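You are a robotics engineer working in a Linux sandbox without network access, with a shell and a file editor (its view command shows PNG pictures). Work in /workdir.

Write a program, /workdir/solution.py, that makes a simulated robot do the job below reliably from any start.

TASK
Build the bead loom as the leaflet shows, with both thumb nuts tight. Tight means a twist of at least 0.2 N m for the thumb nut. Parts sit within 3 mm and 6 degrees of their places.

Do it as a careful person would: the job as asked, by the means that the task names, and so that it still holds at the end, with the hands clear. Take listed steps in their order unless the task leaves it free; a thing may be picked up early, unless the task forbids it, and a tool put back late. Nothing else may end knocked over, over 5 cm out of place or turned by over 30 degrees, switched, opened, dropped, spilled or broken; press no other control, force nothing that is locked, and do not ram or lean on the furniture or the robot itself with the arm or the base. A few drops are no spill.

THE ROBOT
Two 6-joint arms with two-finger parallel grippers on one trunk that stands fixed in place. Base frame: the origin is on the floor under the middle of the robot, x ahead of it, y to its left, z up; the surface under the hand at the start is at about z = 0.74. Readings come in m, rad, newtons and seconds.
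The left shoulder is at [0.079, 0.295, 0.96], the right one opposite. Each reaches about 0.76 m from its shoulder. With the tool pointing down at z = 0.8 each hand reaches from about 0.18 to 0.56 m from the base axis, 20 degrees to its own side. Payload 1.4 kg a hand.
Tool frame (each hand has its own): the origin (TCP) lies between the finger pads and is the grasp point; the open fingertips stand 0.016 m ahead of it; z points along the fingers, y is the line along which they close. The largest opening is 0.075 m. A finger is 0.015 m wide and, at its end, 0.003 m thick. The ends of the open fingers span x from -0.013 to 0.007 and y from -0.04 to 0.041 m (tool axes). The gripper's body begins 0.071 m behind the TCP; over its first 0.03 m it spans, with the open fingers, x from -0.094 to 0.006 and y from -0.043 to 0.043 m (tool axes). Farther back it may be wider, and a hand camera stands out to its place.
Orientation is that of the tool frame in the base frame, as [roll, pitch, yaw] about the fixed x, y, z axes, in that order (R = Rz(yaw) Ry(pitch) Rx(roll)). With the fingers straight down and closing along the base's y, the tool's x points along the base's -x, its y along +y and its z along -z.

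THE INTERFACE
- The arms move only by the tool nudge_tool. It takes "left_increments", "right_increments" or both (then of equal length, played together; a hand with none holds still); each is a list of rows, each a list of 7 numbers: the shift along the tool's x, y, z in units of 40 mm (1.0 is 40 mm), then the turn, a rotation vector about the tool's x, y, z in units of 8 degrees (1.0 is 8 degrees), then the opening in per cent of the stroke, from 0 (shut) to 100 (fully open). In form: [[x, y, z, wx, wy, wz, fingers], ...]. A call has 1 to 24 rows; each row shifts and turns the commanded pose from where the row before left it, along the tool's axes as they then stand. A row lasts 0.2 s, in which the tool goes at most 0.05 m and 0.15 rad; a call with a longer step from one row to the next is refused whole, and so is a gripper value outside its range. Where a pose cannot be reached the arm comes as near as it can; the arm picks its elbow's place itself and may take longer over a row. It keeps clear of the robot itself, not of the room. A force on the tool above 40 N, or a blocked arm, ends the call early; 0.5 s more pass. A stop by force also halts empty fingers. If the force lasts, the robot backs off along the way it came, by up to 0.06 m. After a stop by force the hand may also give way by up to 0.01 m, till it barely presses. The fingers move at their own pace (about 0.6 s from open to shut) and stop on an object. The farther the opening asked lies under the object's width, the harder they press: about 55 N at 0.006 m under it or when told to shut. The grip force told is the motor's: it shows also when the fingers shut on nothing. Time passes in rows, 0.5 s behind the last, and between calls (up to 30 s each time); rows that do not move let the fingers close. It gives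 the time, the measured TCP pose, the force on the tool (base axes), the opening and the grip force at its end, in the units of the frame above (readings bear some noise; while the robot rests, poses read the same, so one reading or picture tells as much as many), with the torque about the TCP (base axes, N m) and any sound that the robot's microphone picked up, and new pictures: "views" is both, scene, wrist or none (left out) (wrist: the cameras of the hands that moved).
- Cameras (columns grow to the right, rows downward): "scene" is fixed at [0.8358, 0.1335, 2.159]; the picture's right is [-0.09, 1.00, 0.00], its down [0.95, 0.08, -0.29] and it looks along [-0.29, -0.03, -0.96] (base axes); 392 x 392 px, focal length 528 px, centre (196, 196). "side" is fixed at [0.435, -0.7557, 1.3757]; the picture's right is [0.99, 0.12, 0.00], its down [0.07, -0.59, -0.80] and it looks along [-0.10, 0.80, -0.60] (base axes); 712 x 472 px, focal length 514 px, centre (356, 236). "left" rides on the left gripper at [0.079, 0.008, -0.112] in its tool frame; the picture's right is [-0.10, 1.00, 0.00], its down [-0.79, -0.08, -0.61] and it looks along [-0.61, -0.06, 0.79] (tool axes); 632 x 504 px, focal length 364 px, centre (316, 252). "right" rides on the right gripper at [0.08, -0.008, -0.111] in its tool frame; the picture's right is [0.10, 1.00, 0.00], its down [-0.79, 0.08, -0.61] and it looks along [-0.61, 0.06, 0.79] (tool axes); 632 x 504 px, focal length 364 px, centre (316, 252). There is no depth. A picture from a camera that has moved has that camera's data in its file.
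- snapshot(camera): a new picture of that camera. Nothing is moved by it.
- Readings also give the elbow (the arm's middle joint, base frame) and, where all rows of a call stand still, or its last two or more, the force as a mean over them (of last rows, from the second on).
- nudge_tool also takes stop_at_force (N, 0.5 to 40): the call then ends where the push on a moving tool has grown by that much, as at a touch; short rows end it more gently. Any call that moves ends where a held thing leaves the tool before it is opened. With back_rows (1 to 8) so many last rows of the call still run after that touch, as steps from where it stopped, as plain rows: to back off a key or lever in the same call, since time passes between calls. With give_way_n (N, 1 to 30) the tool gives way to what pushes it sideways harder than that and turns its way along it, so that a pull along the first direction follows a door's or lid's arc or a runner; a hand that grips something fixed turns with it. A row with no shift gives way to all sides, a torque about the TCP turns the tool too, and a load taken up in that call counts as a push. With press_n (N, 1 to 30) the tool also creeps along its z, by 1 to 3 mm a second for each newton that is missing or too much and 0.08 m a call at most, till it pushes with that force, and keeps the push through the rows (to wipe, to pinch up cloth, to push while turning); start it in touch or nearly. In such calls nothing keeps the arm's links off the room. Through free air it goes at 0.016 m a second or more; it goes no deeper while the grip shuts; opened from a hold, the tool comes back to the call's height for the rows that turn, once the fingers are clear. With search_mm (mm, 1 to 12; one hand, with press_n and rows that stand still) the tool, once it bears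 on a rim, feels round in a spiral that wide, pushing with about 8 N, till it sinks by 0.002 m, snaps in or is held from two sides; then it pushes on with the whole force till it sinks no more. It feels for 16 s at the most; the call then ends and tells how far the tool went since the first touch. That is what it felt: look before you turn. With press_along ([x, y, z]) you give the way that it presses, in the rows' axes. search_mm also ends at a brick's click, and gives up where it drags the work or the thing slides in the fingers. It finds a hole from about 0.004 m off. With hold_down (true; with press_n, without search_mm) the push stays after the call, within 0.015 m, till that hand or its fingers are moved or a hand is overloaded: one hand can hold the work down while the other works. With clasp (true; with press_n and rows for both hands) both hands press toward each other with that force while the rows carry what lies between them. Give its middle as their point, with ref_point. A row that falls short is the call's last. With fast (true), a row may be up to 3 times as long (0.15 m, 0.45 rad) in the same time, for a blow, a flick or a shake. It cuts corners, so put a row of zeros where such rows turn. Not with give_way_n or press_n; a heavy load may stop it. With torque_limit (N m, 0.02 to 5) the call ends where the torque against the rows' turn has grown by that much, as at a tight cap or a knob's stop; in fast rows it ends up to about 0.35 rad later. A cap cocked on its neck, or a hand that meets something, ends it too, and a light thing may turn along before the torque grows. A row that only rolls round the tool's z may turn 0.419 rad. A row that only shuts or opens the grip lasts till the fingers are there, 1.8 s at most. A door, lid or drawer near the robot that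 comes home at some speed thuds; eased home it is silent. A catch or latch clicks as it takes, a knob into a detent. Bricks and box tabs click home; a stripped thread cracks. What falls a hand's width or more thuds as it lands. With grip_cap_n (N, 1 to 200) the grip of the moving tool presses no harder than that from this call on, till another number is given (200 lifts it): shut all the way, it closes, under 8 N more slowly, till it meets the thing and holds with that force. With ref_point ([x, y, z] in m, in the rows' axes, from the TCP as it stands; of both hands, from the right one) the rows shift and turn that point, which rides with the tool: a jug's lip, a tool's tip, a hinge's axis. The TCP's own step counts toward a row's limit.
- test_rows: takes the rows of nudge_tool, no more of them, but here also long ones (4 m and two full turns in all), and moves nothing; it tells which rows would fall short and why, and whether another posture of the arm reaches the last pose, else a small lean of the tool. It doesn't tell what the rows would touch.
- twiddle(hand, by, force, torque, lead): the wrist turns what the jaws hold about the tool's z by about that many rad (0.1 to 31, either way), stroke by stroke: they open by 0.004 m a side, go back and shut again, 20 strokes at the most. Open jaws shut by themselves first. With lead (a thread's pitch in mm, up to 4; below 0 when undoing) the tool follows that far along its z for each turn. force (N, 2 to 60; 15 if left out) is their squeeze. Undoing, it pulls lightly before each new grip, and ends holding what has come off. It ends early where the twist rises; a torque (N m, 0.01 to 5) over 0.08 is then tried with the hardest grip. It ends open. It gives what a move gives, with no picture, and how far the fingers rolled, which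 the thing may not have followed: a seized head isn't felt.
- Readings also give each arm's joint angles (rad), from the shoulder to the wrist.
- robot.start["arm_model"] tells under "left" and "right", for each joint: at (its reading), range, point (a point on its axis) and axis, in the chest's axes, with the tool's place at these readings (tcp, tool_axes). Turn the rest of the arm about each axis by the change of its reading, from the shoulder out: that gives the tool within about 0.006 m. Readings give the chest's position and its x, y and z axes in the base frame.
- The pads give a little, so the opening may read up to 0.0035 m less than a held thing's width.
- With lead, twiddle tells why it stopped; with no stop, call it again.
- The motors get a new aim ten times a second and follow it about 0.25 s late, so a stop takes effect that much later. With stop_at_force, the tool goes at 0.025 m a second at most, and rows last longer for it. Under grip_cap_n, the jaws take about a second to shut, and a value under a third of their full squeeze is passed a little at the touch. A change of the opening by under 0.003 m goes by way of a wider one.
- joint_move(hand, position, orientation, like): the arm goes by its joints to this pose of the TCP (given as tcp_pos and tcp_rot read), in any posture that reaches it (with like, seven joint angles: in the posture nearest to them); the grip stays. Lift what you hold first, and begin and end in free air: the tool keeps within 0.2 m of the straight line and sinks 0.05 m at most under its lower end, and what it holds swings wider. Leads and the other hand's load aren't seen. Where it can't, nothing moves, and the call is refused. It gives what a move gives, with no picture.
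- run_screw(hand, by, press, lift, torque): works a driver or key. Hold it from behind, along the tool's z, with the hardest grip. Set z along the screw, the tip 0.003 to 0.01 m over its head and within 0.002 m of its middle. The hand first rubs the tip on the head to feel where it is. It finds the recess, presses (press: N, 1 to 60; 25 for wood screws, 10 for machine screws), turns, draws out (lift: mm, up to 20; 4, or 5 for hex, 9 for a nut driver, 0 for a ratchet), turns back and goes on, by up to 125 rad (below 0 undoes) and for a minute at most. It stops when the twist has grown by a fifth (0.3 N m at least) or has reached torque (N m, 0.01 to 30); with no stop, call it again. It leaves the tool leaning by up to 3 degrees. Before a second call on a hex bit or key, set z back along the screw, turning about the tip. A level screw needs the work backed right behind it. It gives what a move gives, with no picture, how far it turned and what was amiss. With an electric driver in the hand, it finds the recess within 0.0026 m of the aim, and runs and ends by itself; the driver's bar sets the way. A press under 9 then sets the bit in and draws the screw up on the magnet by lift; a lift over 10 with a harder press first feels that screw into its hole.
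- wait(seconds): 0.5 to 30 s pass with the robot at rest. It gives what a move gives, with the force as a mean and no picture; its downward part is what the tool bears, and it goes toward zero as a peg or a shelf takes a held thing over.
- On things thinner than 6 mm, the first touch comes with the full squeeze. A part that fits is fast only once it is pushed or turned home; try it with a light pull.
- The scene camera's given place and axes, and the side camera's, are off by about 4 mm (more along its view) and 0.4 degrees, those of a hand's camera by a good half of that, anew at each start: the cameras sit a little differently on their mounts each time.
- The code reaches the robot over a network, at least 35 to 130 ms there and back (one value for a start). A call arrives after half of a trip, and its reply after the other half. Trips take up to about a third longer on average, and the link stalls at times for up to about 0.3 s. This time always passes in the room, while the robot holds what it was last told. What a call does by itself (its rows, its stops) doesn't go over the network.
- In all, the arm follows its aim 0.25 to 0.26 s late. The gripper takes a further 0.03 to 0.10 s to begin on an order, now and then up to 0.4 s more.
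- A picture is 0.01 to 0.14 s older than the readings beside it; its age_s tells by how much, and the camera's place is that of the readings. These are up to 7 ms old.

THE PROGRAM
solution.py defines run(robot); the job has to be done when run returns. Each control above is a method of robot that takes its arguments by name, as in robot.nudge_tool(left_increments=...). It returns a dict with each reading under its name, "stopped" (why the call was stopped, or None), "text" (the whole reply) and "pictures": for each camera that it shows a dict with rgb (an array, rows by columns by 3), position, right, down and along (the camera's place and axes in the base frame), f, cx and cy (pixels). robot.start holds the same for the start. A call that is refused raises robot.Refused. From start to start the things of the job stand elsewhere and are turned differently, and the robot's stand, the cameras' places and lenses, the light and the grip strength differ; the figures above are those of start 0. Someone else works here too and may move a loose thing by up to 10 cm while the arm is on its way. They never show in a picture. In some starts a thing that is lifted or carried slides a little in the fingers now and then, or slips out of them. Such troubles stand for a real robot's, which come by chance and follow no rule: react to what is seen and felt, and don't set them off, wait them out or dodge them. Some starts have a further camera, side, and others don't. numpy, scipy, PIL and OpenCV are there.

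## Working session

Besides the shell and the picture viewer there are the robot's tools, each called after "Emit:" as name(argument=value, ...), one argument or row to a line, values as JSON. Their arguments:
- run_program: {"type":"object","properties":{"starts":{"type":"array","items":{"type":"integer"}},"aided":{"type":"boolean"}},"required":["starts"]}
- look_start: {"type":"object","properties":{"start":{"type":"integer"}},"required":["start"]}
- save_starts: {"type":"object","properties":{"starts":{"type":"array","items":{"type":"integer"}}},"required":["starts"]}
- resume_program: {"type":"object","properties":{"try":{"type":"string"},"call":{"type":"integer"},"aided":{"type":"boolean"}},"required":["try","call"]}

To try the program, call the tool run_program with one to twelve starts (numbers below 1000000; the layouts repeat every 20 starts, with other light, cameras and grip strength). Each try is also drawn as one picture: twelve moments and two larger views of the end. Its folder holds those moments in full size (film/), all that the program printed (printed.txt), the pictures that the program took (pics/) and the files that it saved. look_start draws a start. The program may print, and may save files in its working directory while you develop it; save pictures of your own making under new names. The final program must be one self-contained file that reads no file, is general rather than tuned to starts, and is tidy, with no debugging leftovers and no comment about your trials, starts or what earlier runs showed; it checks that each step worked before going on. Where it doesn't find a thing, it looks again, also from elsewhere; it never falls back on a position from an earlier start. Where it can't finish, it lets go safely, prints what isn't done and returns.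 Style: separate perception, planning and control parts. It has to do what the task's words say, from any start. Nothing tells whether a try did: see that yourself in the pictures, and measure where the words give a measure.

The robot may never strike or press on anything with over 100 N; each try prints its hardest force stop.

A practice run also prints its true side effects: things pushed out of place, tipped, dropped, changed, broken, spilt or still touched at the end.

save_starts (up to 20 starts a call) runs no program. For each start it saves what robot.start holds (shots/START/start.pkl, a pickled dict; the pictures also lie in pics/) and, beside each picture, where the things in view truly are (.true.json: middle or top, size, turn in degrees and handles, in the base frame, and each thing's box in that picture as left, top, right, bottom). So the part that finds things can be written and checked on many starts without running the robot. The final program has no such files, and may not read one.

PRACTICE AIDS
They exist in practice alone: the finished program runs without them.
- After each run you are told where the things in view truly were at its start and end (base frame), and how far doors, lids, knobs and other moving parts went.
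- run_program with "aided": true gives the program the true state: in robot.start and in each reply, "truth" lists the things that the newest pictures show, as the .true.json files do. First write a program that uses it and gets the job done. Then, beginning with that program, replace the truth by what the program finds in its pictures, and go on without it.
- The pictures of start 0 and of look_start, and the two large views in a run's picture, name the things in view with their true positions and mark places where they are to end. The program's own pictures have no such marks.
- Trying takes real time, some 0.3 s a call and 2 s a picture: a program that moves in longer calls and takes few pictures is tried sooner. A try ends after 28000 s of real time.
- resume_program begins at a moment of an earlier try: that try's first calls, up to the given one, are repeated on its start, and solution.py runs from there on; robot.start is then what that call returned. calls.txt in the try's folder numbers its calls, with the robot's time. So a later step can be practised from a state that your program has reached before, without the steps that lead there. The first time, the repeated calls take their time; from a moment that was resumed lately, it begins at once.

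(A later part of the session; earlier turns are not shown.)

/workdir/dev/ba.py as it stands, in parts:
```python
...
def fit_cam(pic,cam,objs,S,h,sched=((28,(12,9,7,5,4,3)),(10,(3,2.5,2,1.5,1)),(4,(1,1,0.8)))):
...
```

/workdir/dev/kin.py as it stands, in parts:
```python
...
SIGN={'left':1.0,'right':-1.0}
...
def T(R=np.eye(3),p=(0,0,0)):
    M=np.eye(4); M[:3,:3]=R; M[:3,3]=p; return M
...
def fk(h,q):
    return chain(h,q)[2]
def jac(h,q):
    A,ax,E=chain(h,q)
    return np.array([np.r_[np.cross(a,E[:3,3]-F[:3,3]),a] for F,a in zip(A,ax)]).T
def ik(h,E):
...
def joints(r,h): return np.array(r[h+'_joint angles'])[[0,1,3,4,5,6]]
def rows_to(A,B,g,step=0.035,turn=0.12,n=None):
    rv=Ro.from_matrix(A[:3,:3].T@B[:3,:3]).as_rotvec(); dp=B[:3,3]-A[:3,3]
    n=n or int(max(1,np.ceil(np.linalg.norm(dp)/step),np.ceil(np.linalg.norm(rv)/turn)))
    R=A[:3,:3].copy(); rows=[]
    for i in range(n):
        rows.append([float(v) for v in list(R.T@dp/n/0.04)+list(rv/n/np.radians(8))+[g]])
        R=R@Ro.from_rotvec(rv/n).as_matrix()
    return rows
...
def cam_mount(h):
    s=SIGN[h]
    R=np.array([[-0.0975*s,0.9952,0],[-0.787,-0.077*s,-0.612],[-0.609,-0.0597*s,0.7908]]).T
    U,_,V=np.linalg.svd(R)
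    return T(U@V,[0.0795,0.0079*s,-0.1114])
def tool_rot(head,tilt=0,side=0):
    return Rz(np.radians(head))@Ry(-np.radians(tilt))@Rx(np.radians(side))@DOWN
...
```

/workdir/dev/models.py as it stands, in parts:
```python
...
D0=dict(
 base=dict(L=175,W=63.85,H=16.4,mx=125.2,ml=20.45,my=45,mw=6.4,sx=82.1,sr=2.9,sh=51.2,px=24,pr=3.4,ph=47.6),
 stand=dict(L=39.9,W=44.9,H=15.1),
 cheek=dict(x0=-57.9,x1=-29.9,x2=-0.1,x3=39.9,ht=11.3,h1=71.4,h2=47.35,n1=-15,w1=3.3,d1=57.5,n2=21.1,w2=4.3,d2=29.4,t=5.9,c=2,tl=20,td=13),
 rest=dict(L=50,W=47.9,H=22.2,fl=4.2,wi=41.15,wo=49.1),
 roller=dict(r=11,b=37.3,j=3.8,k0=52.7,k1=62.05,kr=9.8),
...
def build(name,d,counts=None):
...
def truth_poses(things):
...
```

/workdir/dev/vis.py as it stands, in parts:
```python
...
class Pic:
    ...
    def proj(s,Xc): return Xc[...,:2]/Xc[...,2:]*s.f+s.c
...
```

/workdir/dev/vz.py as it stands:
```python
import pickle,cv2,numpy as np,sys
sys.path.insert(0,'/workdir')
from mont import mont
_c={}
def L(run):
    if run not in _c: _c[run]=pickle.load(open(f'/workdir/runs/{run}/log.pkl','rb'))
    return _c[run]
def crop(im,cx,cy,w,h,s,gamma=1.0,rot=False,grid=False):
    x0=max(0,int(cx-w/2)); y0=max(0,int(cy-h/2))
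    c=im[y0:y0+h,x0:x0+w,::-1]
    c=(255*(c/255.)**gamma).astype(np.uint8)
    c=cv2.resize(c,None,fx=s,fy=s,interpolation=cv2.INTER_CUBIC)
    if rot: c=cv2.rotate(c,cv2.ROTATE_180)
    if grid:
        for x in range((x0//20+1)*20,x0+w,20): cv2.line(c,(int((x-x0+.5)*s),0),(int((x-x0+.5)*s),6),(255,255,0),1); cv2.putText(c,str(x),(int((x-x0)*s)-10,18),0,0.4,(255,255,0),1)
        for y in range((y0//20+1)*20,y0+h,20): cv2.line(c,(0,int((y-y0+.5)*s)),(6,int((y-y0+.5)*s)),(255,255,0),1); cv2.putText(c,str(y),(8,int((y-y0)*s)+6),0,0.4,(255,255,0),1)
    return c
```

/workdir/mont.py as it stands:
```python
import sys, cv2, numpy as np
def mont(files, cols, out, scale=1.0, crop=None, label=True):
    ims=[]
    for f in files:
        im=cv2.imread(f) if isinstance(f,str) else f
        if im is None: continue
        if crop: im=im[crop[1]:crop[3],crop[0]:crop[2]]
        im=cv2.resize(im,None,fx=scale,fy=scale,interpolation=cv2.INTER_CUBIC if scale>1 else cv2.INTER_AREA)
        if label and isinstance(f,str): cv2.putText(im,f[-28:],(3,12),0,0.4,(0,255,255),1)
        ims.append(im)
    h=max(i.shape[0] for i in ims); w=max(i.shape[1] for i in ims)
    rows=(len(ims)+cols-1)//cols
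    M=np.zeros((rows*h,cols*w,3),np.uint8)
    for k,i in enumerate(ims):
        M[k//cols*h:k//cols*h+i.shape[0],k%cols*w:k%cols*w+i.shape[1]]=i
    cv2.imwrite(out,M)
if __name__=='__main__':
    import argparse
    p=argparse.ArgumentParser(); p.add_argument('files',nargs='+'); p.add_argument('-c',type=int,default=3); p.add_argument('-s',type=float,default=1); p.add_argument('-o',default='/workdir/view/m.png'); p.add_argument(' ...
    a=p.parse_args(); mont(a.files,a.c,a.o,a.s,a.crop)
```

View /workdir/view/m.png

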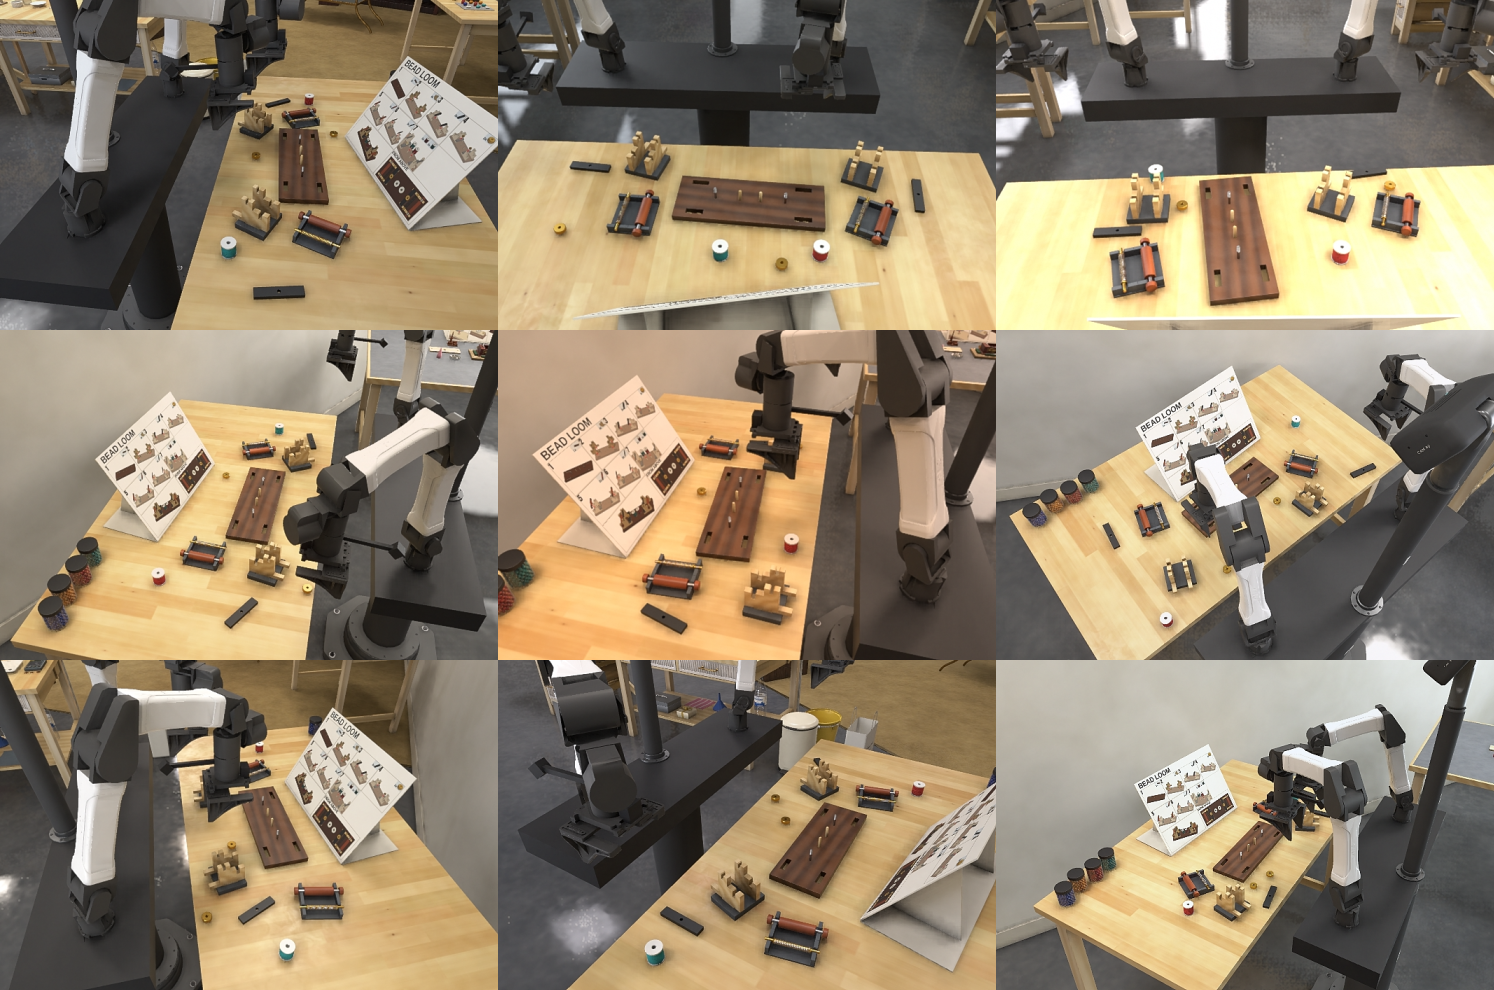

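```bash
cd /workdir/dev; cat > t6.py <<'E'
from models import *
from vz import *
np.set_printoptions(precision=1,suppress=True,linewidth=200)
for run in ('005_start17','005_start4'):
  for hand in ('right','left'):
    V=[(r[h+'_width'],Pic(r['pictures'][h])) for h,tag,B,r in L(run) if tag=='finger' and h==hand]
    C=cam_mount(hand); ph=np.radians(np.arange(27,58,1.0)); ys=np.arange(-0.8,0.8,0.001)
    res=[]
    for p in ph:
        d=np.c_[-np.sin(p)+0*ys,ys,np.cos(p)+0*ys]@C[:3,:3]
        E=[]
        for (w,pic),wn in zip(V,(.075,.05625,.0375,.0225,.0105,0)):
            uv=pic.proj(d).astype(np.float32); v=cv2.remap(pic.rgb,uv[None,:,0],uv[None,:,1],cv2.INTER_LINEAR)[0].astype(float)[:,0]
            e=[]
            for s in (1,-1):
                k=np.argmin(abs(ys-(s*(w/2+0.002)-C[1,3])/(0.072/np.sin(p))))
                if v[k]>110: e+=[np.nan]*2; continue
                for dirn in (s,-s):
                    j=k
                    while 0<j<len(v)-8 and v[j]<125: j+=dirn
                    e.append(ys[j] if v[min(max(j+5*dirn,0),len(v)-1)]>150 else np.nan)
            E.append([w]+e)
        E=np.array(E); row=[np.degrees(p)]
        for c,s in ((1,1),(3,-1),(2,1),(4,-1)):
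            m=np.isfinite(E[:,c])
            if c in (2,4): m&=E[:,0]>0.02
            if m.sum()<3: row+=[np.nan]*3; continue
            a,b=np.polyfit(s*E[m,0]/2,E[m,c],1); rho=1/a
            if np.abs(a*s*E[m,0]/2+b-E[m,c]).max()>0.004: row+=[np.nan]*3; continue
            row+=[1000*(C[0,3]-rho*np.sin(p)),1000*s*(b*rho+C[1,3]),1000*(C[2,3]+rho*np.cos(p))]
        res.append(row)
    print(run,hand,'phi | outer+ | outer- | inner+ | inner-'); print(np.array(res)[[0,1,2,3,4,5,6,7,8,10,12,14,16,19,22,25,28]])
E
python t6.py
```

```text
005_start17 right phi | outer+ | outer- | inner+ | inner-
[[ 27.    nan   nan   nan   nan   nan   nan   nan   nan   nan   nan   nan   nan]
 [ 28.    nan   nan   nan   nan   nan   nan   nan   nan   nan   nan   nan   nan]
 [ 29.    nan   nan   nan   nan   nan   nan   nan   nan   nan   nan   nan   nan]
 [ 30.    nan   nan   nan   7.    3.7  14.2   nan   nan   nan   5.5   1.6  16.7]
 [ 31.    nan   nan   nan   6.    5.   10.9   nan   nan   nan   0.8   1.7  19.5]
 [ 32.    nan   nan   nan   nan   nan   nan   nan   nan   nan  -2.1   1.7  19.1]
 [ 33.    nan   nan   nan   nan   nan   nan  -5.8  -1.3  19.9  -5.5   1.8  19.5]
 [ 34.    nan   nan   nan   nan   nan   nan  -7.3  -1.6  17.3  -7.8   1.8  18. ]
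 [ 35.    nan   nan   nan   nan   nan   nan  -9.2  -1.6  15.3  -9.7   1.8  16. ]
 [ 37.    nan   nan   nan   nan   nan   nan -12.9  -1.6  11.3 -13.4   1.8  11.9]
 [ 39.    nan   nan   nan   6.6  12.8 -21.4 -17.1  -1.5   7.9 -16.6   1.7   7.3]
 [ 41.    nan   nan   nan   nan   nan   nan -20.3  -1.5   3.4 -20.7   1.9   3.9]
 [ 43.    nan   nan   nan   nan   nan   nan -24.2  -1.1  -0.2 -24.1   2.1  -0.3]
 [ 46.    nan   nan   nan   nan   nan   nan -30.   -0.7  -5.6 -29.3   2.4  -6.4]
 [ 49.    nan   nan   nan   nan   nan   nan -34.8  -0.5 -12.1 -34.8   2.8 -12. ]
 [ 52.    nan   nan   nan   2.6  26.4 -51.3 -40.9   0.1 -17.3 -40.2   3.2 -17.9]
 [ 55.    nan   nan   nan   nan   nan   nan -45.    0.1 -24.2 -45.6   3.6 -23.8]]
005_start17 left phi | outer+ | outer- | inner+ | inner-
[[ 27.    nan   nan   nan   nan   nan   nan   nan   nan   nan   nan   nan   nan]
 [ 28.    nan   nan   nan   nan   nan   nan   nan   nan   nan   nan   nan   nan]
 [ 29.    nan   nan   nan   nan   nan   nan   nan   nan   nan   nan   nan   nan]
 [ 30.    7.2   2.8  13.8   nan   nan   nan   8.6   0.7  11.4   nan   nan   nan]
 [ 31.    nan   nan   nan   nan   nan   nan   4.3   0.3  13.8   nan   nan   nan]
 [ 32.    nan   nan   nan   nan   nan   nan   1.4   0.3  13.5   nan   nan   nan]
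 [ 33.    nan   nan   nan   nan   nan   nan  -1.4   0.2  13.2   nan   nan   nan]
 [ 34.    nan   nan   nan   nan   nan   nan  -4.4   0.4  13.    nan   nan   nan]
 [ 35.    nan   nan   nan   nan   nan   nan  -5.7   0.2  10.3   nan   nan   nan]
 [ 37.    nan   nan   nan   nan   nan   nan  -9.4   0.3   6.6   nan   nan   nan]
 [ 39.    nan   nan   nan   nan   nan   nan -12.9   0.2   2.7   nan   nan   nan]
 [ 41.    nan   nan   nan   nan   nan   nan -16.6   0.3  -0.8 -17.5   0.6   0.1]
 [ 43.    nan   nan   nan   nan   nan   nan -20.4   0.6  -4.2 -20.1   0.6  -4.6]
 [ 46.    nan   nan   nan   nan   nan   nan -25.6   0.9 -10.  -25.3   1.1 -10.1]
 [ 49.    nan   nan   nan   nan   nan   nan -30.7   1.2 -15.6 -30.5   1.4 -15.7]
 [ 52.    nan   nan   nan   nan   nan   nan -36.1   1.6 -21.1 -35.6   1.7 -21.5]
 [ 55.    nan   nan   nan   nan   nan   nan -41.3   2.  -26.8 -40.1   1.9 -27.6]]
005_start4 right phi | outer+ | outer- | inner+ | inner-
[[ 27.    nan   nan   nan   nan   nan   nan   nan   nan   nan   nan   nan   nan]
 [ 28.    nan   nan   nan   nan   nan   nan   nan   nan   nan   nan   nan   nan]
 [ 29.    nan   nan   nan   nan   nan   nan   nan   nan   nan   nan   nan   nan]
 [ 30.    nan   nan   nan   nan   nan   nan   nan   nan   nan   nan   nan   nan]
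 [ 31.    nan   nan   nan   nan   nan   nan   nan   nan   nan   nan   nan   nan]
 [ 32.    nan   nan   nan   3.5   4.8  10.3   nan   nan   nan   1.    1.7  14.1]
 [ 33.    nan   nan   nan   3.3   5.7   5.9   nan   nan   nan  -1.2   1.5  12.8]
 [ 34.    nan   nan   nan   4.8   6.   -0.6   nan   nan   nan  -4.5   1.6  13.1]
 [ 35.    nan   nan   nan   4.4   6.8  -4.2   nan   nan   nan  -8.    1.7  13.5]
 [ 37.    nan   nan   nan   nan   nan   nan   nan   nan   nan -11.6   1.7   9.5]
 [ 39.    nan   nan   nan   nan   nan   nan   nan   nan   nan -15.    1.6   5.2]
 [ 41.    nan   nan   nan   nan   nan   nan   nan   nan   nan -18.8   1.6   1.7]
 [ 43.    nan   nan   nan   nan   nan   nan   nan   nan   nan -21.7   1.8  -2.9]
 [ 46.    nan   nan   nan   nan   nan   nan -27.2  -0.8  -8.4 -27.7   2.2  -7.9]
 [ 49.    nan   nan   nan   nan   nan   nan   nan   nan   nan -32.4   2.5 -14.1]
 [ 52.    nan   nan   nan   nan   nan   nan   nan   nan   nan -37.4   2.8 -20.1]
 [ 55.    4.4  23.  -58.8   nan   nan   nan   nan   nan   nan -42.6   3.2 -25.9]]
005_start4 left phi | outer+ | outer- | inner+ | inner-
[[ 27.    nan   nan   nan   nan   nan   nan   nan   nan   nan   nan   nan   nan]
 [ 28.    nan   nan   nan   nan   nan   nan   nan   nan   nan   nan   nan   nan]
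 [ 29.    nan   nan   nan   nan   nan   nan   nan   nan   nan   nan   nan   nan]
 [ 30.    nan   nan   nan   nan   nan   nan   nan   nan   nan   nan   nan   nan]
 [ 31.    nan   nan   nan   nan   nan   nan   4.8   1.   13.    nan   nan   nan]
 [ 32.    nan   nan   nan   6.    3.2   6.2   1.3   1.1  13.8   1.2  -0.3  13.9]
 [ 33.    nan   nan   nan   nan   nan   nan  -1.8   1.1  13.8  -2.2  -0.2  14.4]
 [ 34.    nan   nan   nan   nan   nan   nan  -4.9   1.1  13.7  -4.9  -0.3  13.7]
 [ 35.    nan   nan   nan   nan   nan   nan  -6.4   1.1  11.3  -7.5  -0.1  12.8]
 [ 37.    nan   nan   nan   nan   nan   nan -10.8   1.2   8.4 -10.3  -0.4   7.8]
 [ 39.    nan   nan   nan   nan   nan   nan -14.3   1.2   4.4 -13.8  -0.5   3.9]
 [ 41.    nan   nan   nan   9.2  10.5 -30.6 -17.1   1.1  -0.3 -17.9  -0.3   0.7]
 [ 43.    nan   nan   nan   nan   nan   nan -20.2   1.1  -4.5 -20.7  -0.5  -4. ]
 [ 46.    nan   nan   nan   nan   nan   nan   nan   nan   nan   nan   nan   nan]
 [ 49.    nan   nan   nan   nan   nan   nan   nan   nan   nan   nan   nan   nan]
 [ 52.    nan   nan   nan   nan   nan   nan   nan   nan   nan   nan   nan   nan]
 [ 55.    nan   nan   nan   nan   nan   nan   nan   nan   nan   nan   nan   nan]]
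```

```bash
cd /workdir; df -h /workdir | tail -1; cat > solution.py <<'E'
import sys,time,pickle,os
os.environ['OMP_NUM_THREADS']='1'
sys.path.insert(0,'/workdir/dev')
from ba import *
def run(robot):
    r=robot.start
    log=[]; out=open('out.txt','w')
    S={n:build(n,d) for n,d in D0.items()}
    objs=truth_poses(r['truth'] if isinstance(r['truth'],list) else r['truth']['things'])
    b=[M for n,M in objs if n=='base'][0]
    qc={}
    def jm(h,B):
        nonlocal r
        t=r['clock']
        r=robot.joint_move(hand=h,position=list(map(float,B[:3,3])),orientation=list(map(float,Ro.from_matrix(B[:3,:3]).as_euler('xyz'))))
        qc[h]=ik(h,B); print('jm',r['clock']-t,(joints(r,h)-qc[h])*1000,r['text'][:200].replace('\n','|'),file=out,flush=True)
    def go(h,qs,tag,still=1,pic=True):
        nonlocal r,cam
        rows=[]
        for q in qs: rows+=rows_to(fk(h,qc[h]),fk(h,q),40); qc[h]=q.copy()
        r=robot.nudge_tool(**{h+'_increments':rows+[[0]*6+[40]]*still},views='wrist' if pic else 'none')
        E=None
        if pic:
            p=Pic(r['pictures'][h])
            if cam is None: c,q,n=fit_cam(p,p.cam,objs,S,h)
            else: c,q,n=fit_cam(p,cam@p.cam,objs,S,h,sched=((10,(3,2,1.5)),(4,(1,1,0.8))))
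            cam=c@inv(p.cam); E=c@inv(cam_mount(h))
        log.append((h,tag,qc[h].copy(),joints(r,h),E,np.r_[r[h+'_wrist_force'],r[h+'_wrist_torque']],r['clock']))
    jm('left',T(tool_rot(30,0),[0.28,0.42,0.98])); jm('right',T(tool_rot(-30,0),[0.28,-0.42,0.98]))
    for h in ('right','left'):
        cam=None
        e=max([b@T(p=[s*0.11,0,0]) for s in (1,-1)],key=lambda M:SIGN[h]*M[1,3])
        G=T(tool_rot(0,15),e[:3,3]+[0.03,0,0.10])
        jm(h,T(p=[0,0,0.1])@G); jm(h,T(p=[0,0,0.09])@G)
        q0=ik(h,G)
        go(h,[q0],'start')
        d=np.ones(6)
        B=np.array([6,25,20,20,8,18])*1e-3
        for rep in range(4):
            q=joints(r,h)
            go(h,[q+d*B*0.5],'jump')
            for k in range(13):
                go(h,[qc[h]+d*np.array([1,2.2,2.2,2.5,2,2.5])*1e-3],'step',still=1 if rep<2 else 2,pic=(k%2==0) )
            d=-d
        for k in range(3): go(h,[qc[h]],'rest',still=3,pic=False)
        jm(h,T(tool_rot(30*SIGN[h],0),[0.28,0.42*SIGN[h],0.98]))
    pickle.dump(log,open('log.pkl','wb'))
E
```

```text
/dev/vda        252G  1.9G   80G   3% /
```

Emit:
run_program(
  starts=[3,7,8],
  aided=true,
)

```text
start 3: the program crashed; ended at 2 s after 3 calls; force stops 0; side effects: none; picture: runs/006_start3/film.png
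truly, at the start (base frame, m): loom base middle [0.515, 0.041, 0.766], turned -90.0 degrees; loom cheek middle [0.432, 0.337, 0.785], turned -10.0 degrees; loom cheek middle [0.424, 0.289, 0.785], turned -10.0 degrees; warp roller middle [0.621, 0.316, 0.76], turned -93.0 degrees; spring reed middle [0.619, 0.268, 0.76], turned -93.0 degrees; clamp bar middle [0.473, 0.463, 0.745], turned 150.0 degrees; teal thread spool middle [0.519, -0.406, 0.758], turned 138.0 degrees; loom cheek middle [0.403, -0.196, 0.785], turned 31.0 degrees; loom cheek middle [0.427, -0.237, 0.785], turned 31.0 degrees; warp roller middle [0.567, -0.237, 0.76], turned -64.0 degrees; spring reed middle [0.588, -0.281, 0.76], turned -64.0 degrees; clamp bar middle [0.385, -0.366, 0.745], turned -164.0 degrees; red thread spool middle [0.714, 0.409, 0.758], turned 160.0 degrees; thumb nut middle [0.319, 0.356, 0.747], turned 161.0 degrees; thumb nut middle [0.653, -0.077, 0.747], turned -160.0 degrees; cheek stand middle [0.437, 0.311, 0.748], turned -10.0 degrees
truly, at the end (base frame, m): loom base middle [0.515, 0.041, 0.766], turned -90.0 degrees; loom cheek middle [0.432, 0.337, 0.785], turned -10.0 degrees; loom cheek middle [0.424, 0.289, 0.785], turned -10.0 degrees; warp roller middle [0.621, 0.316, 0.76], turned -93.0 degrees; spring reed middle [0.619, 0.268, 0.76], turned -93.0 degrees; clamp bar middle [0.473, 0.463, 0.745], turned 150.0 degrees; teal thread spool middle [0.519, -0.406, 0.758], turned 138.0 degrees; loom cheek middle [0.403, -0.196, 0.785], turned 31.0 degrees; loom cheek middle [0.427, -0.237, 0.785], turned 31.0 degrees; warp roller middle [0.567, -0.237, 0.76], turned -64.0 degrees; spring reed middle [0.588, -0.281, 0.76], turned -64.0 degrees; clamp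 bar middle [0.385, -0.366, 0.745], turned -164.0 degrees; red thread spool middle [0.714, 0.409, 0.758], turned 160.0 degrees; thumb nut middle [0.319, 0.356, 0.747], turned 161.0 degrees; thumb nut middle [0.653, -0.077, 0.747], turned -160.0 degrees; cheek stand middle [0.437, 0.311, 0.748], turned -10.0 degrees
Traceback (most recent call last):
  File "solution.py", line 34, in run
    jm(h,T(p=[0,0,0.1])@G); jm(h,T(p=[0,0,0.09])@G)
    ~~^^^^^^^^^^^^^^^^^^^^
  File "solution.py", line 15, in jm
    r=robot.joint_move(hand=h,position=list(map(float,B[:3,3])),orientation=list(map(float,Ro.from_matrix(B[:3,:3]).as_euler('xyz'))))
Refused: it found no way there; nothing moved

start 7: the program crashed; ended at 4 s after 3 calls; force stops 0; side effects: none; picture: runs/006_start7/film.png
truly, at the start (base frame, m): loom base middle [0.499, -0.001, 0.766], turned -90.0 degrees; loom cheek middle [0.389, 0.276, 0.785], turned -22.0 degrees; loom cheek middle [0.371, 0.231, 0.785], turned -22.0 degrees; warp roller middle [0.55, 0.306, 0.76], turned -75.0 degrees; spring reed middle [0.563, 0.26, 0.76], turned -75.0 degrees; clamp bar middle [0.338, 0.395, 0.745], turned -135.0 degrees; teal thread spool middle [0.347, -0.479, 0.758], turned -157.0 degrees; loom cheek middle [0.404, -0.245, 0.785], turned -16.0 degrees; loom cheek middle [0.391, -0.291, 0.785], turned -16.0 degrees; warp roller middle [0.557, -0.284, 0.76], turned -77.0 degrees; spring reed middle [0.568, -0.332, 0.76], turned -77.0 degrees; clamp bar middle [0.336, -0.384, 0.745], turned -93.0 degrees; red thread spool middle [0.655, 0.386, 0.758], turned 113.0 degrees; thumb nut middle [0.294, 0.132, 0.747], turned 55.0 degrees; thumb nut middle [0.371, 0.044, 0.747], turned 125.0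 degrees; cheek stand middle [0.406, -0.27, 0.748], turned -16.0 degrees
truly, at the end (base frame, m): loom base middle [0.499, -0.001, 0.766], turned -90.0 degrees; loom cheek middle [0.389, 0.276, 0.785], turned -22.0 degrees; loom cheek middle [0.371, 0.231, 0.785], turned -22.0 degrees; warp roller middle [0.55, 0.306, 0.76], turned -75.0 degrees; spring reed middle [0.563, 0.26, 0.76], turned -75.0 degrees; clamp bar middle [0.338, 0.395, 0.745], turned -135.0 degrees; teal thread spool middle [0.347, -0.479, 0.758], turned -157.0 degrees; loom cheek middle [0.404, -0.245, 0.785], turned -16.0 degrees; loom cheek middle [0.391, -0.291, 0.785], turned -16.0 degrees; warp roller middle [0.557, -0.284, 0.76], turned -77.0 degrees; spring reed middle [0.568, -0.332, 0.76], turned -77.0 degrees; clamp bar middle [0.336, -0.384, 0.745], turned -93.0 degrees; red thread spool middle [0.655, 0.386, 0.758], turned 113.0 degrees; thumb nut middle [0.294, 0.132, 0.747], turned 55.0 degrees; thumb nut middle [0.371, 0.044, 0.747], turned 125.0 degrees; cheek stand middle [0.406, -0.27, 0.748], turned -16.0 degrees
Traceback (most recent call last):
  File "solution.py", line 34, in run
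    jm(h,T(p=[0,0,0.1])@G); jm(h,T(p=[0,0,0.09])@G)
    ~~^^^^^^^^^^^^^^^^^^^^
  File "solution.py", line 16, in jm
    qc[h]=ik(h,B); print('jm',r['clock']-t,(joints(r,h)-qc[h])*1000,r['text'][:200].replace('\n','|'),file=out,flush=True)
                                            ~~~~~~~~~~~^~~~~~
TypeError: unsupported operand type(s) for -: 'float' and 'NoneType'

start 8: the program crashed; ended at 3 s after 3 calls; force stops 0; side effects: none; picture: runs/006_start8/film.png
truly, at the start (base frame, m): loom base middle [0.522, 0.033, 0.766], turned -89.0 degrees; loom cheek middle [0.422, 0.355, 0.785], turned -10.0 degrees; loom cheek middle [0.414, 0.308, 0.785], turned -10.0 degrees; warp roller middle [0.602, 0.322, 0.76], turned -122.0 degrees; spring reed middle [0.577, 0.281, 0.76], turned -122.0 degrees; clamp bar middle [0.342, 0.223, 0.745], turned -168.0 degrees; teal thread spool middle [0.542, -0.39, 0.758], turned 79.0 degrees; loom cheek middle [0.401, -0.215, 0.785], turned 25.0 degrees; loom cheek middle [0.421, -0.258, 0.785], turned 25.0 degrees; warp roller middle [0.605, -0.227, 0.76], turned -103.0 degrees; spring reed middle [0.594, -0.274, 0.76], turned -103.0 degrees; clamp bar middle [0.389, -0.342, 0.745], turned 95.0 degrees; red thread spool middle [0.539, 0.416, 0.758], turned 125.0 degrees; thumb nut middle [0.415, 0.207, 0.747], turned 99.0 degrees; thumb nut middle [0.395, 0.124, 0.747], turned -121.0 degrees; cheek stand middle [0.419, -0.233, 0.748], turned 25.0 degrees
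truly, at the end (base frame, m): loom base middle [0.522, 0.033, 0.766], turned -89.0 degrees; loom cheek middle [0.422, 0.355, 0.785], turned -10.0 degrees; loom cheek middle [0.414, 0.308, 0.785], turned -10.0 degrees; warp roller middle [0.602, 0.322, 0.76], turned -122.0 degrees; spring reed middle [0.577, 0.281, 0.76], turned -122.0 degrees; clamp bar middle [0.342, 0.223, 0.745], turned -168.0 degrees; teal thread spool middle [0.542, -0.39, 0.758], turned 79.0 degrees; loom cheek middle [0.401, -0.215, 0.785], turned 25.0 degrees; loom cheek middle [0.421, -0.258, 0.785], turned 25.0 degrees; warp roller middle [0.605, -0.227, 0.76], turned -103.0 degrees; spring reed middle [0.594, -0.274, 0.76], turned -103.0 degrees; clamp bar middle [0.389, -0.342, 0.745], turned 95.0 degrees; red thread spool middle [0.539, 0.416, 0.758], turned 125.0 degrees; thumb nut middle [0.415, 0.207, 0.747], turned 99.0 degrees; thumb nut middle [0.395, 0.124, 0.747], turned -121.0 degrees; cheek stand middle [0.427, 0.33, 0.748], turned -10.0 degrees
Traceback (most recent call last):
  File "solution.py", line 34, in run
    jm(h,T(p=[0,0,0.1])@G); jm(h,T(p=[0,0,0.09])@G)
    ~~^^^^^^^^^^^^^^^^^^^^
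  File "solution.py", line 15, in jm
    r=robot.joint_move(hand=h,position=list(map(float,B[:3,3])),orientation=list(map(float,Ro.from_matrix(B[:3,:3]).as_euler('xyz'))))
Refused: it found no way there; nothing moved
```

```bash
cd /workdir; cat runs/006_start7/out.txt | cut -c1-200; python - <<'E'
s=open('solution.py').read()
s=s.replace("G=T(tool_rot(0,15),e[:3,3]+[0.03,0,0.10])","G=T(tool_rot(0,20),e[:3,3]+[0.01,0,0.10])").replace("jm(h,T(p=[0,0,0.1])@G); jm(h,T(p=[0,0,0.09])@G)","jm(h,T(p=[-0.08,0,0.1])@G); jm(h,T(p=[-0.07,0,0.09])@G)")
open('solution.py','w').write(s)
E
```

```text
jm 1.0 [ -7.03   8.19 -16.06  26.28   7.2  -86.63] clock: 1.0|left_tcp_pos: [0.2749, 0.4246, 0.9829]|left_tcp_rot: [3.136, -0.017, -2.698]|left_wrist_force: [0.9, 1.0, 1.0]|left_wrist_torque: [0.03, 0
jm 1.0 [ -5.03  11.19 -11.06  17.28   2.2  -90.63] clock: 2.0|left_tcp_pos: [0.2797, 0.4235, 0.9816]|left_tcp_rot: [3.134, -0.002, -2.62]|left_wrist_force: [2.4, 1.0, 1.7]|left_wrist_torque: [0.0, -0.
```

Emit:
run_program(
  starts=[7,8],
  aided=true,
)

```text
start 7: the program ran to its end; ended at 141 s after 128 calls; force stops 0; side effects: none; picture: runs/007_start7/film.png
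truly, at the start (base frame, m): loom base middle [0.499, -0.001, 0.766], turned -90.0 degrees; loom cheek middle [0.389, 0.276, 0.785], turned -22.0 degrees; loom cheek middle [0.371, 0.231, 0.785], turned -22.0 degrees; warp roller middle [0.55, 0.306, 0.76], turned -75.0 degrees; spring reed middle [0.563, 0.26, 0.76], turned -75.0 degrees; clamp bar middle [0.338, 0.395, 0.745], turned -135.0 degrees; teal thread spool middle [0.347, -0.479, 0.758], turned -157.0 degrees; loom cheek middle [0.404, -0.245, 0.785], turned -16.0 degrees; loom cheek middle [0.391, -0.291, 0.785], turned -16.0 degrees; warp roller middle [0.557, -0.284, 0.76], turned -77.0 degrees; spring reed middle [0.568, -0.332, 0.76], turned -77.0 degrees; clamp bar middle [0.336, -0.384, 0.745], turned -93.0 degrees; red thread spool middle [0.655, 0.386, 0.758], turned 113.0 degrees; thumb nut middle [0.294, 0.132, 0.747], turned 55.0 degrees; thumb nut middle [0.371, 0.044, 0.747], turned 125.0 degrees; cheek stand middle [0.406, -0.27, 0.748], turned -16.0 degrees
truly, at the end (base frame, m): loom base middle [0.499, -0.001, 0.766], turned -90.0 degrees; loom cheek middle [0.389, 0.276, 0.785], turned -22.0 degrees; loom cheek middle [0.371, 0.231, 0.785], turned -22.0 degrees; warp roller middle [0.55, 0.306, 0.76], turned -75.0 degrees; spring reed middle [0.563, 0.26, 0.76], turned -75.0 degrees; clamp bar middle [0.338, 0.395, 0.745], turned -135.0 degrees; teal thread spool middle [0.347, -0.479, 0.758], turned -157.0 degrees; loom cheek middle [0.404, -0.245, 0.785], turned -16.0 degrees; loom cheek middle [0.391, -0.291, 0.785], turned -16.0 degrees; warp roller middle [0.557, -0.284, 0.76], turned -77.0 degrees; spring reed middle [0.568, -0.332, 0.76], turned -77.0 degrees; clamp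 bar middle [0.336, -0.384, 0.745], turned -93.0 degrees; red thread spool middle [0.655, 0.386, 0.758], turned 113.0 degrees; thumb nut middle [0.294, 0.132, 0.747], turned 55.0 degrees; thumb nut middle [0.371, 0.044, 0.747], turned 125.0 degrees; cheek stand middle [0.406, -0.27, 0.748], turned -16.0 degrees

start 8: the program ran to its end; ended at 146 s after 128 calls; force stops 0; side effects: none; picture: runs/007_start8/film.png
truly, at the start (base frame, m): loom base middle [0.522, 0.033, 0.766], turned -89.0 degrees; loom cheek middle [0.422, 0.355, 0.785], turned -10.0 degrees; loom cheek middle [0.414, 0.308, 0.785], turned -10.0 degrees; warp roller middle [0.602, 0.322, 0.76], turned -122.0 degrees; spring reed middle [0.577, 0.281, 0.76], turned -122.0 degrees; clamp bar middle [0.342, 0.223, 0.745], turned -168.0 degrees; teal thread spool middle [0.542, -0.39, 0.758], turned 79.0 degrees; loom cheek middle [0.401, -0.215, 0.785], turned 25.0 degrees; loom cheek middle [0.421, -0.258, 0.785], turned 25.0 degrees; warp roller middle [0.605, -0.227, 0.76], turned -103.0 degrees; spring reed middle [0.594, -0.274, 0.76], turned -103.0 degrees; clamp bar middle [0.389, -0.342, 0.745], turned 95.0 degrees; red thread spool middle [0.539, 0.416, 0.758], turned 125.0 degrees; thumb nut middle [0.415, 0.207, 0.747], turned 99.0 degrees; thumb nut middle [0.395, 0.124, 0.747], turned -121.0 degrees; cheek stand middle [0.419, -0.233, 0.748], turned 25.0 degrees
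truly, at the end (base frame, m): loom base middle [0.522, 0.033, 0.766], turned -89.0 degrees; loom cheek middle [0.422, 0.355, 0.785], turned -10.0 degrees; loom cheek middle [0.414, 0.308, 0.785], turned -10.0 degrees; warp roller middle [0.602, 0.322, 0.76], turned -122.0 degrees; spring reed middle [0.577, 0.281, 0.76], turned -122.0 degrees; clamp bar middle [0.342, 0.223, 0.745], turned -168.0 degrees; teal thread spool middle [0.542, -0.39, 0.758], turned 79.0 degrees; loom cheek middle [0.401, -0.215, 0.785], turned 25.0 degrees; loom cheek middle [0.421, -0.258, 0.785], turned 25.0 degrees; warp roller middle [0.605, -0.227, 0.76], turned -103.0 degrees; spring reed middle [0.594, -0.274, 0.76], turned -103.0 degrees; clamp bar middle [0.389, -0.342, 0.745], turned 95.0 degrees; red thread spool middle [0.539, 0.416, 0.758], turned 125.0 degrees; thumb nut middle [0.415, 0.207, 0.747], turned 99.0 degrees; thumb nut middle [0.395, 0.124, 0.747], turned -121.0 degrees; cheek stand middle [0.427, 0.33, 0.748], turned -10.0 degrees
```

```bash
cd /workdir/dev; cut -c1-70 ../runs/007_start7/out.txt; cat > t7.py <<'E'
from vis import *
from vz import *
np.set_printoptions(precision=2,suppress=True,linewidth=200)
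im=np.full((4*300,6*260,3),255,np.uint8); row=0
for run in ('007_start7','007_start8'):
  for h in ('right','left'):
    l=[x for x in L(run) if x[0]==h]
    qc=np.array([x[2] for x in l]); q=np.array([x[3] for x in l]); W=np.array([x[5] for x in l])
    tr=np.array([ik(h,x[4]) if x[4] is not None else np.full(6,np.nan) for x in l])
    tau=np.array([jac(h,a).T@w for a,w in zip(q,W)])
    print(run,h,'K',np.array([np.polyfit(q[:,j]-qc[:,j],tau[:,j],1) for j in range(6)]).T.ravel())
    for j in range(6):
        ox,oy=j*260,row*300
        P=lambda k,v:(int(ox+5+k*4),int(oy+150-v*3000))
        cv2.line(im,P(0,0),P(60,0),(200,200,200))
        m=q[:,j].mean()
        for k in range(len(l)-1):
            cv2.line(im,P(k,qc[k,j]-m),P(k+1,qc[k+1,j]-m),(255,0,0)); cv2.line(im,P(k,q[k,j]-m),P(k+1,q[k+1,j]-m),(0,0,0))
            if np.isfinite(tr[k,j]): cv2.circle(im,P(k,tr[k,j]-np.nanmean(tr[:,j]-q[:,j])-m),2,(0,0,255),-1)
    row+=1
cv2.imwrite('../view/m.png',im)
E
python t7.py
```

```text
jm 1.0 [ -7.03   8.19 -18.06  26.28   7.2  -86.63] clock: 1.0|left_tcp
jm 1.0 [ -5.03  11.19 -11.06  17.28   2.2  -90.63] clock: 2.0|left_tcp
jm 1.4 [  0.98 -18.23  21.16  21.06 -36.78 -34.61] clock: 3.4|left_tcp
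jm 0.6999999999999997 [  7.49 -18.82  17.89  23.68 -13.25  -2.51] cloc
jm 1.2999999999999972 [  6.97  13.19 -16.06 -33.72  29.2   33.37] cloc
jm 1.4000000000000057 [  0.59 -19.21  21.9   18.61 -36.12 -33.85] cloc
jm 0.7999999999999972 [  8.17 -20.73  25.68  15.15  -9.57   0.32] cloc
jm 1.3999999999999773 [  6.97  14.19 -18.06 -27.72  28.2   26.37] cloc
007_start7 right K [20.45 16.53 23.23  1.74 -1.62  3.66 -0.02  0.02 -0.13 -0.    0.   -0.02]
007_start7 left K [15.69 18.16 20.16  4.   -1.13  3.39  0.03  0.04 -0.05  0.01 -0.01  0.  ]
007_start8 right K [28.9  15.27 15.99 -1.29 -5.39  4.27  0.06  0.08  0.03  0.04 -0.03  0.  ]
007_start8 left K [27.03 23.43 38.69 16.5  -3.01  2.83  0.07  0.05 -0.04  0.06 -0.02  0.  ]
```

View /workdir/view/m.png

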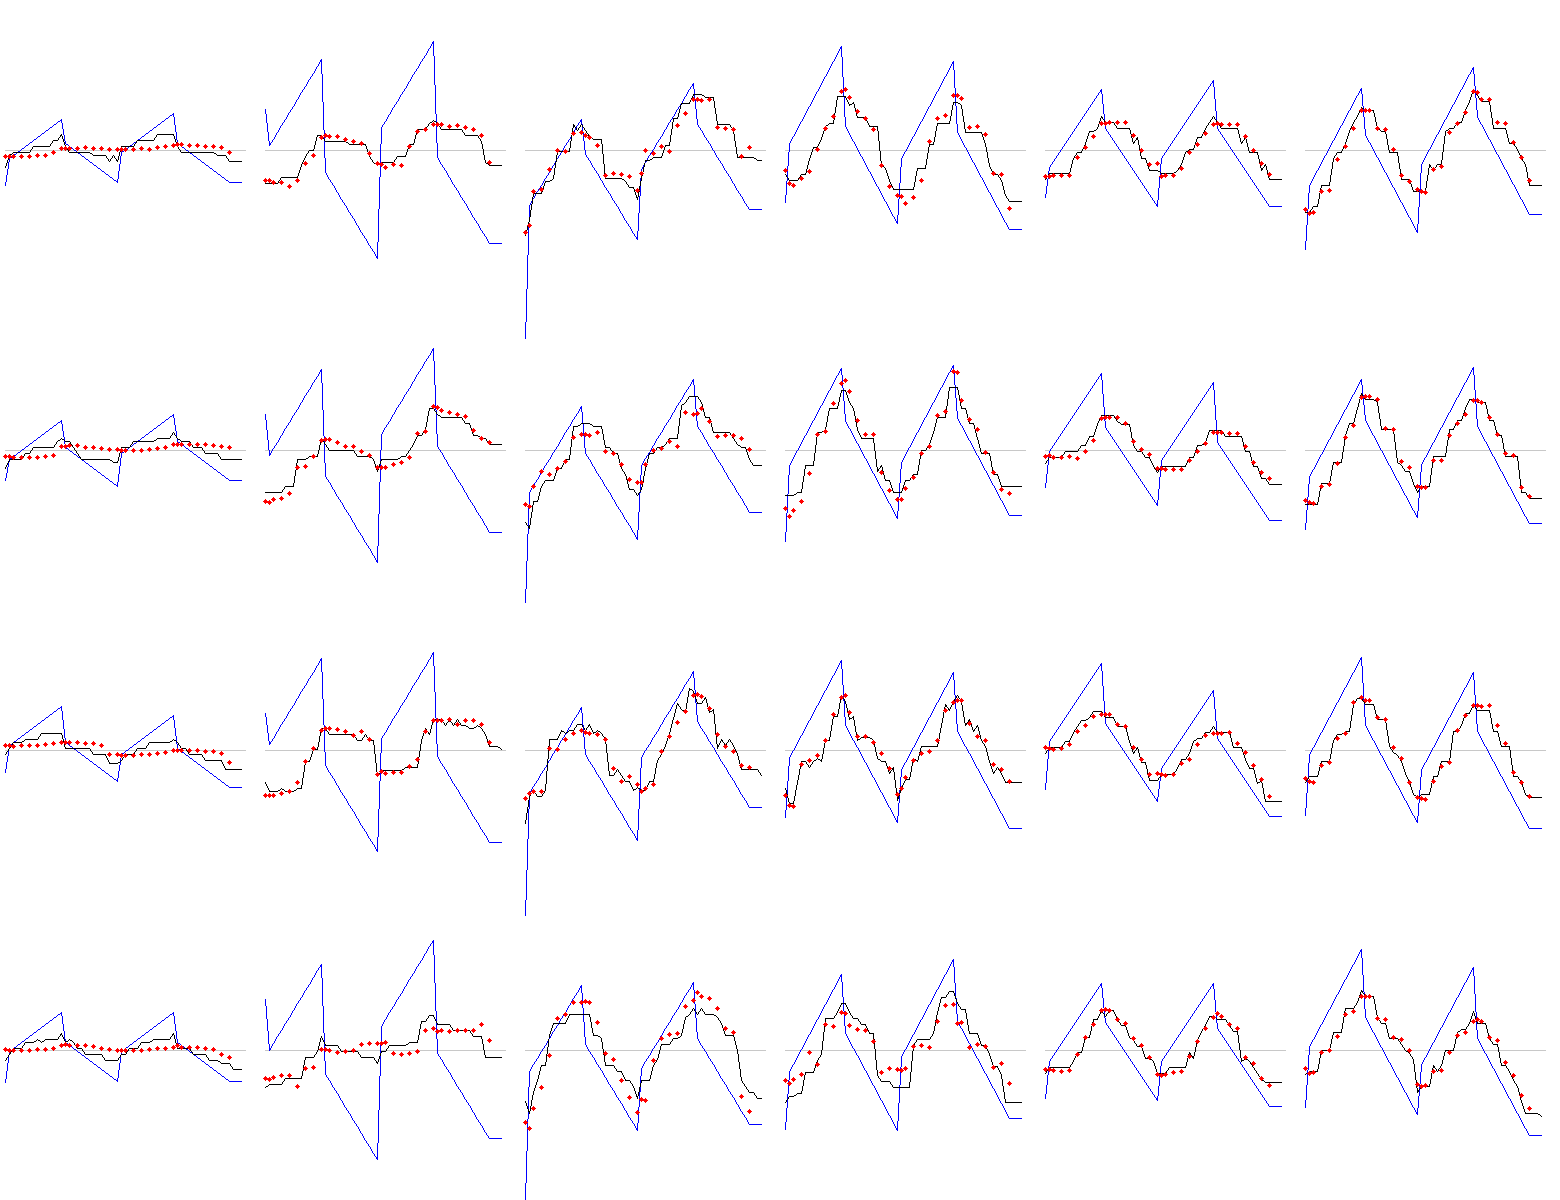

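```bash
cd /workdir; python - <<'E'
s=open('solution.py').read()
a=s.index("        d=np.ones(6)"); b=s.index("        jm(h,T(tool_rot(30*SIGN")
s=s[:a]+'''        B=np.array([8,27,15,16,13,15])*1e-3
        d=np.array([1,1,1,-1,1,1.]); rng=np.random.default_rng(1)
        for name in (['A1','A2','B1','B2'] if h=='right' else ['A1','A3','B1','B3']):
            for k in range(8):
                q=q0+rng.normal(size=6)*0.004
                if name=='A1': path=[q-d*(B+.02)]*2+[q+d*B]
                if name=='A2': path=[q-d*(B+.02)]*2+[q+d*(B-x) for x in (.02,.015,.01,.005,0)]
                if name=='A3': path=[q-d*(B+.01)]*2+[q+d*B,q+d*B,q+d*B,q]
                if name=='B1': path=[q+d*B*a*(-1)**i for i,a in enumerate([2.2,2,1.8,1.6,1.45,1.3,1.15,1.0,0.85,0.7,0.5,0])]
                if name=='B2': path=[q+d*B*a*(-1)**i for i,a in enumerate(list(np.linspace(2.2,0.6,21))+[0])]
                if name=='B3': path=[q+d*B*a*(-1)**(i//2) for i,a in enumerate(list(np.linspace(1.8,0.6,20))+[0])]
                go(h,path,name,still=1)
'''+s[b:]
open('solution.py','w').write(s)
E
cat > dev/t7.py <<'E'
from vis import *
from vz import *
np.set_printoptions(precision=2,suppress=True,linewidth=200)
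for run in sys.argv[1:]:
  for h in ('right','left'):
    for name in sorted(set(x[1] for x in L(run) if x[0]==h)-{'start'}):
        l=[x for x in L(run) if x[0]==h and x[1]==name]
        qc=np.array([x[2] for x in l]); q=np.array([x[3] for x in l])
        e=np.array([(x[4]-fk(h,x[2]))[:3,3] for x in l]); e2=np.array([(fk(h,x[3])-fk(h,x[2]))[:3,3] for x in l])
        print(run,h,name,'mean',(q-qc).mean(0)*1e3,'std',(q-qc).std(0)*1e3,'true',e.std(0)*1e3,'read',e2.std(0)*1e3)
E
```

```text
(no output)
```

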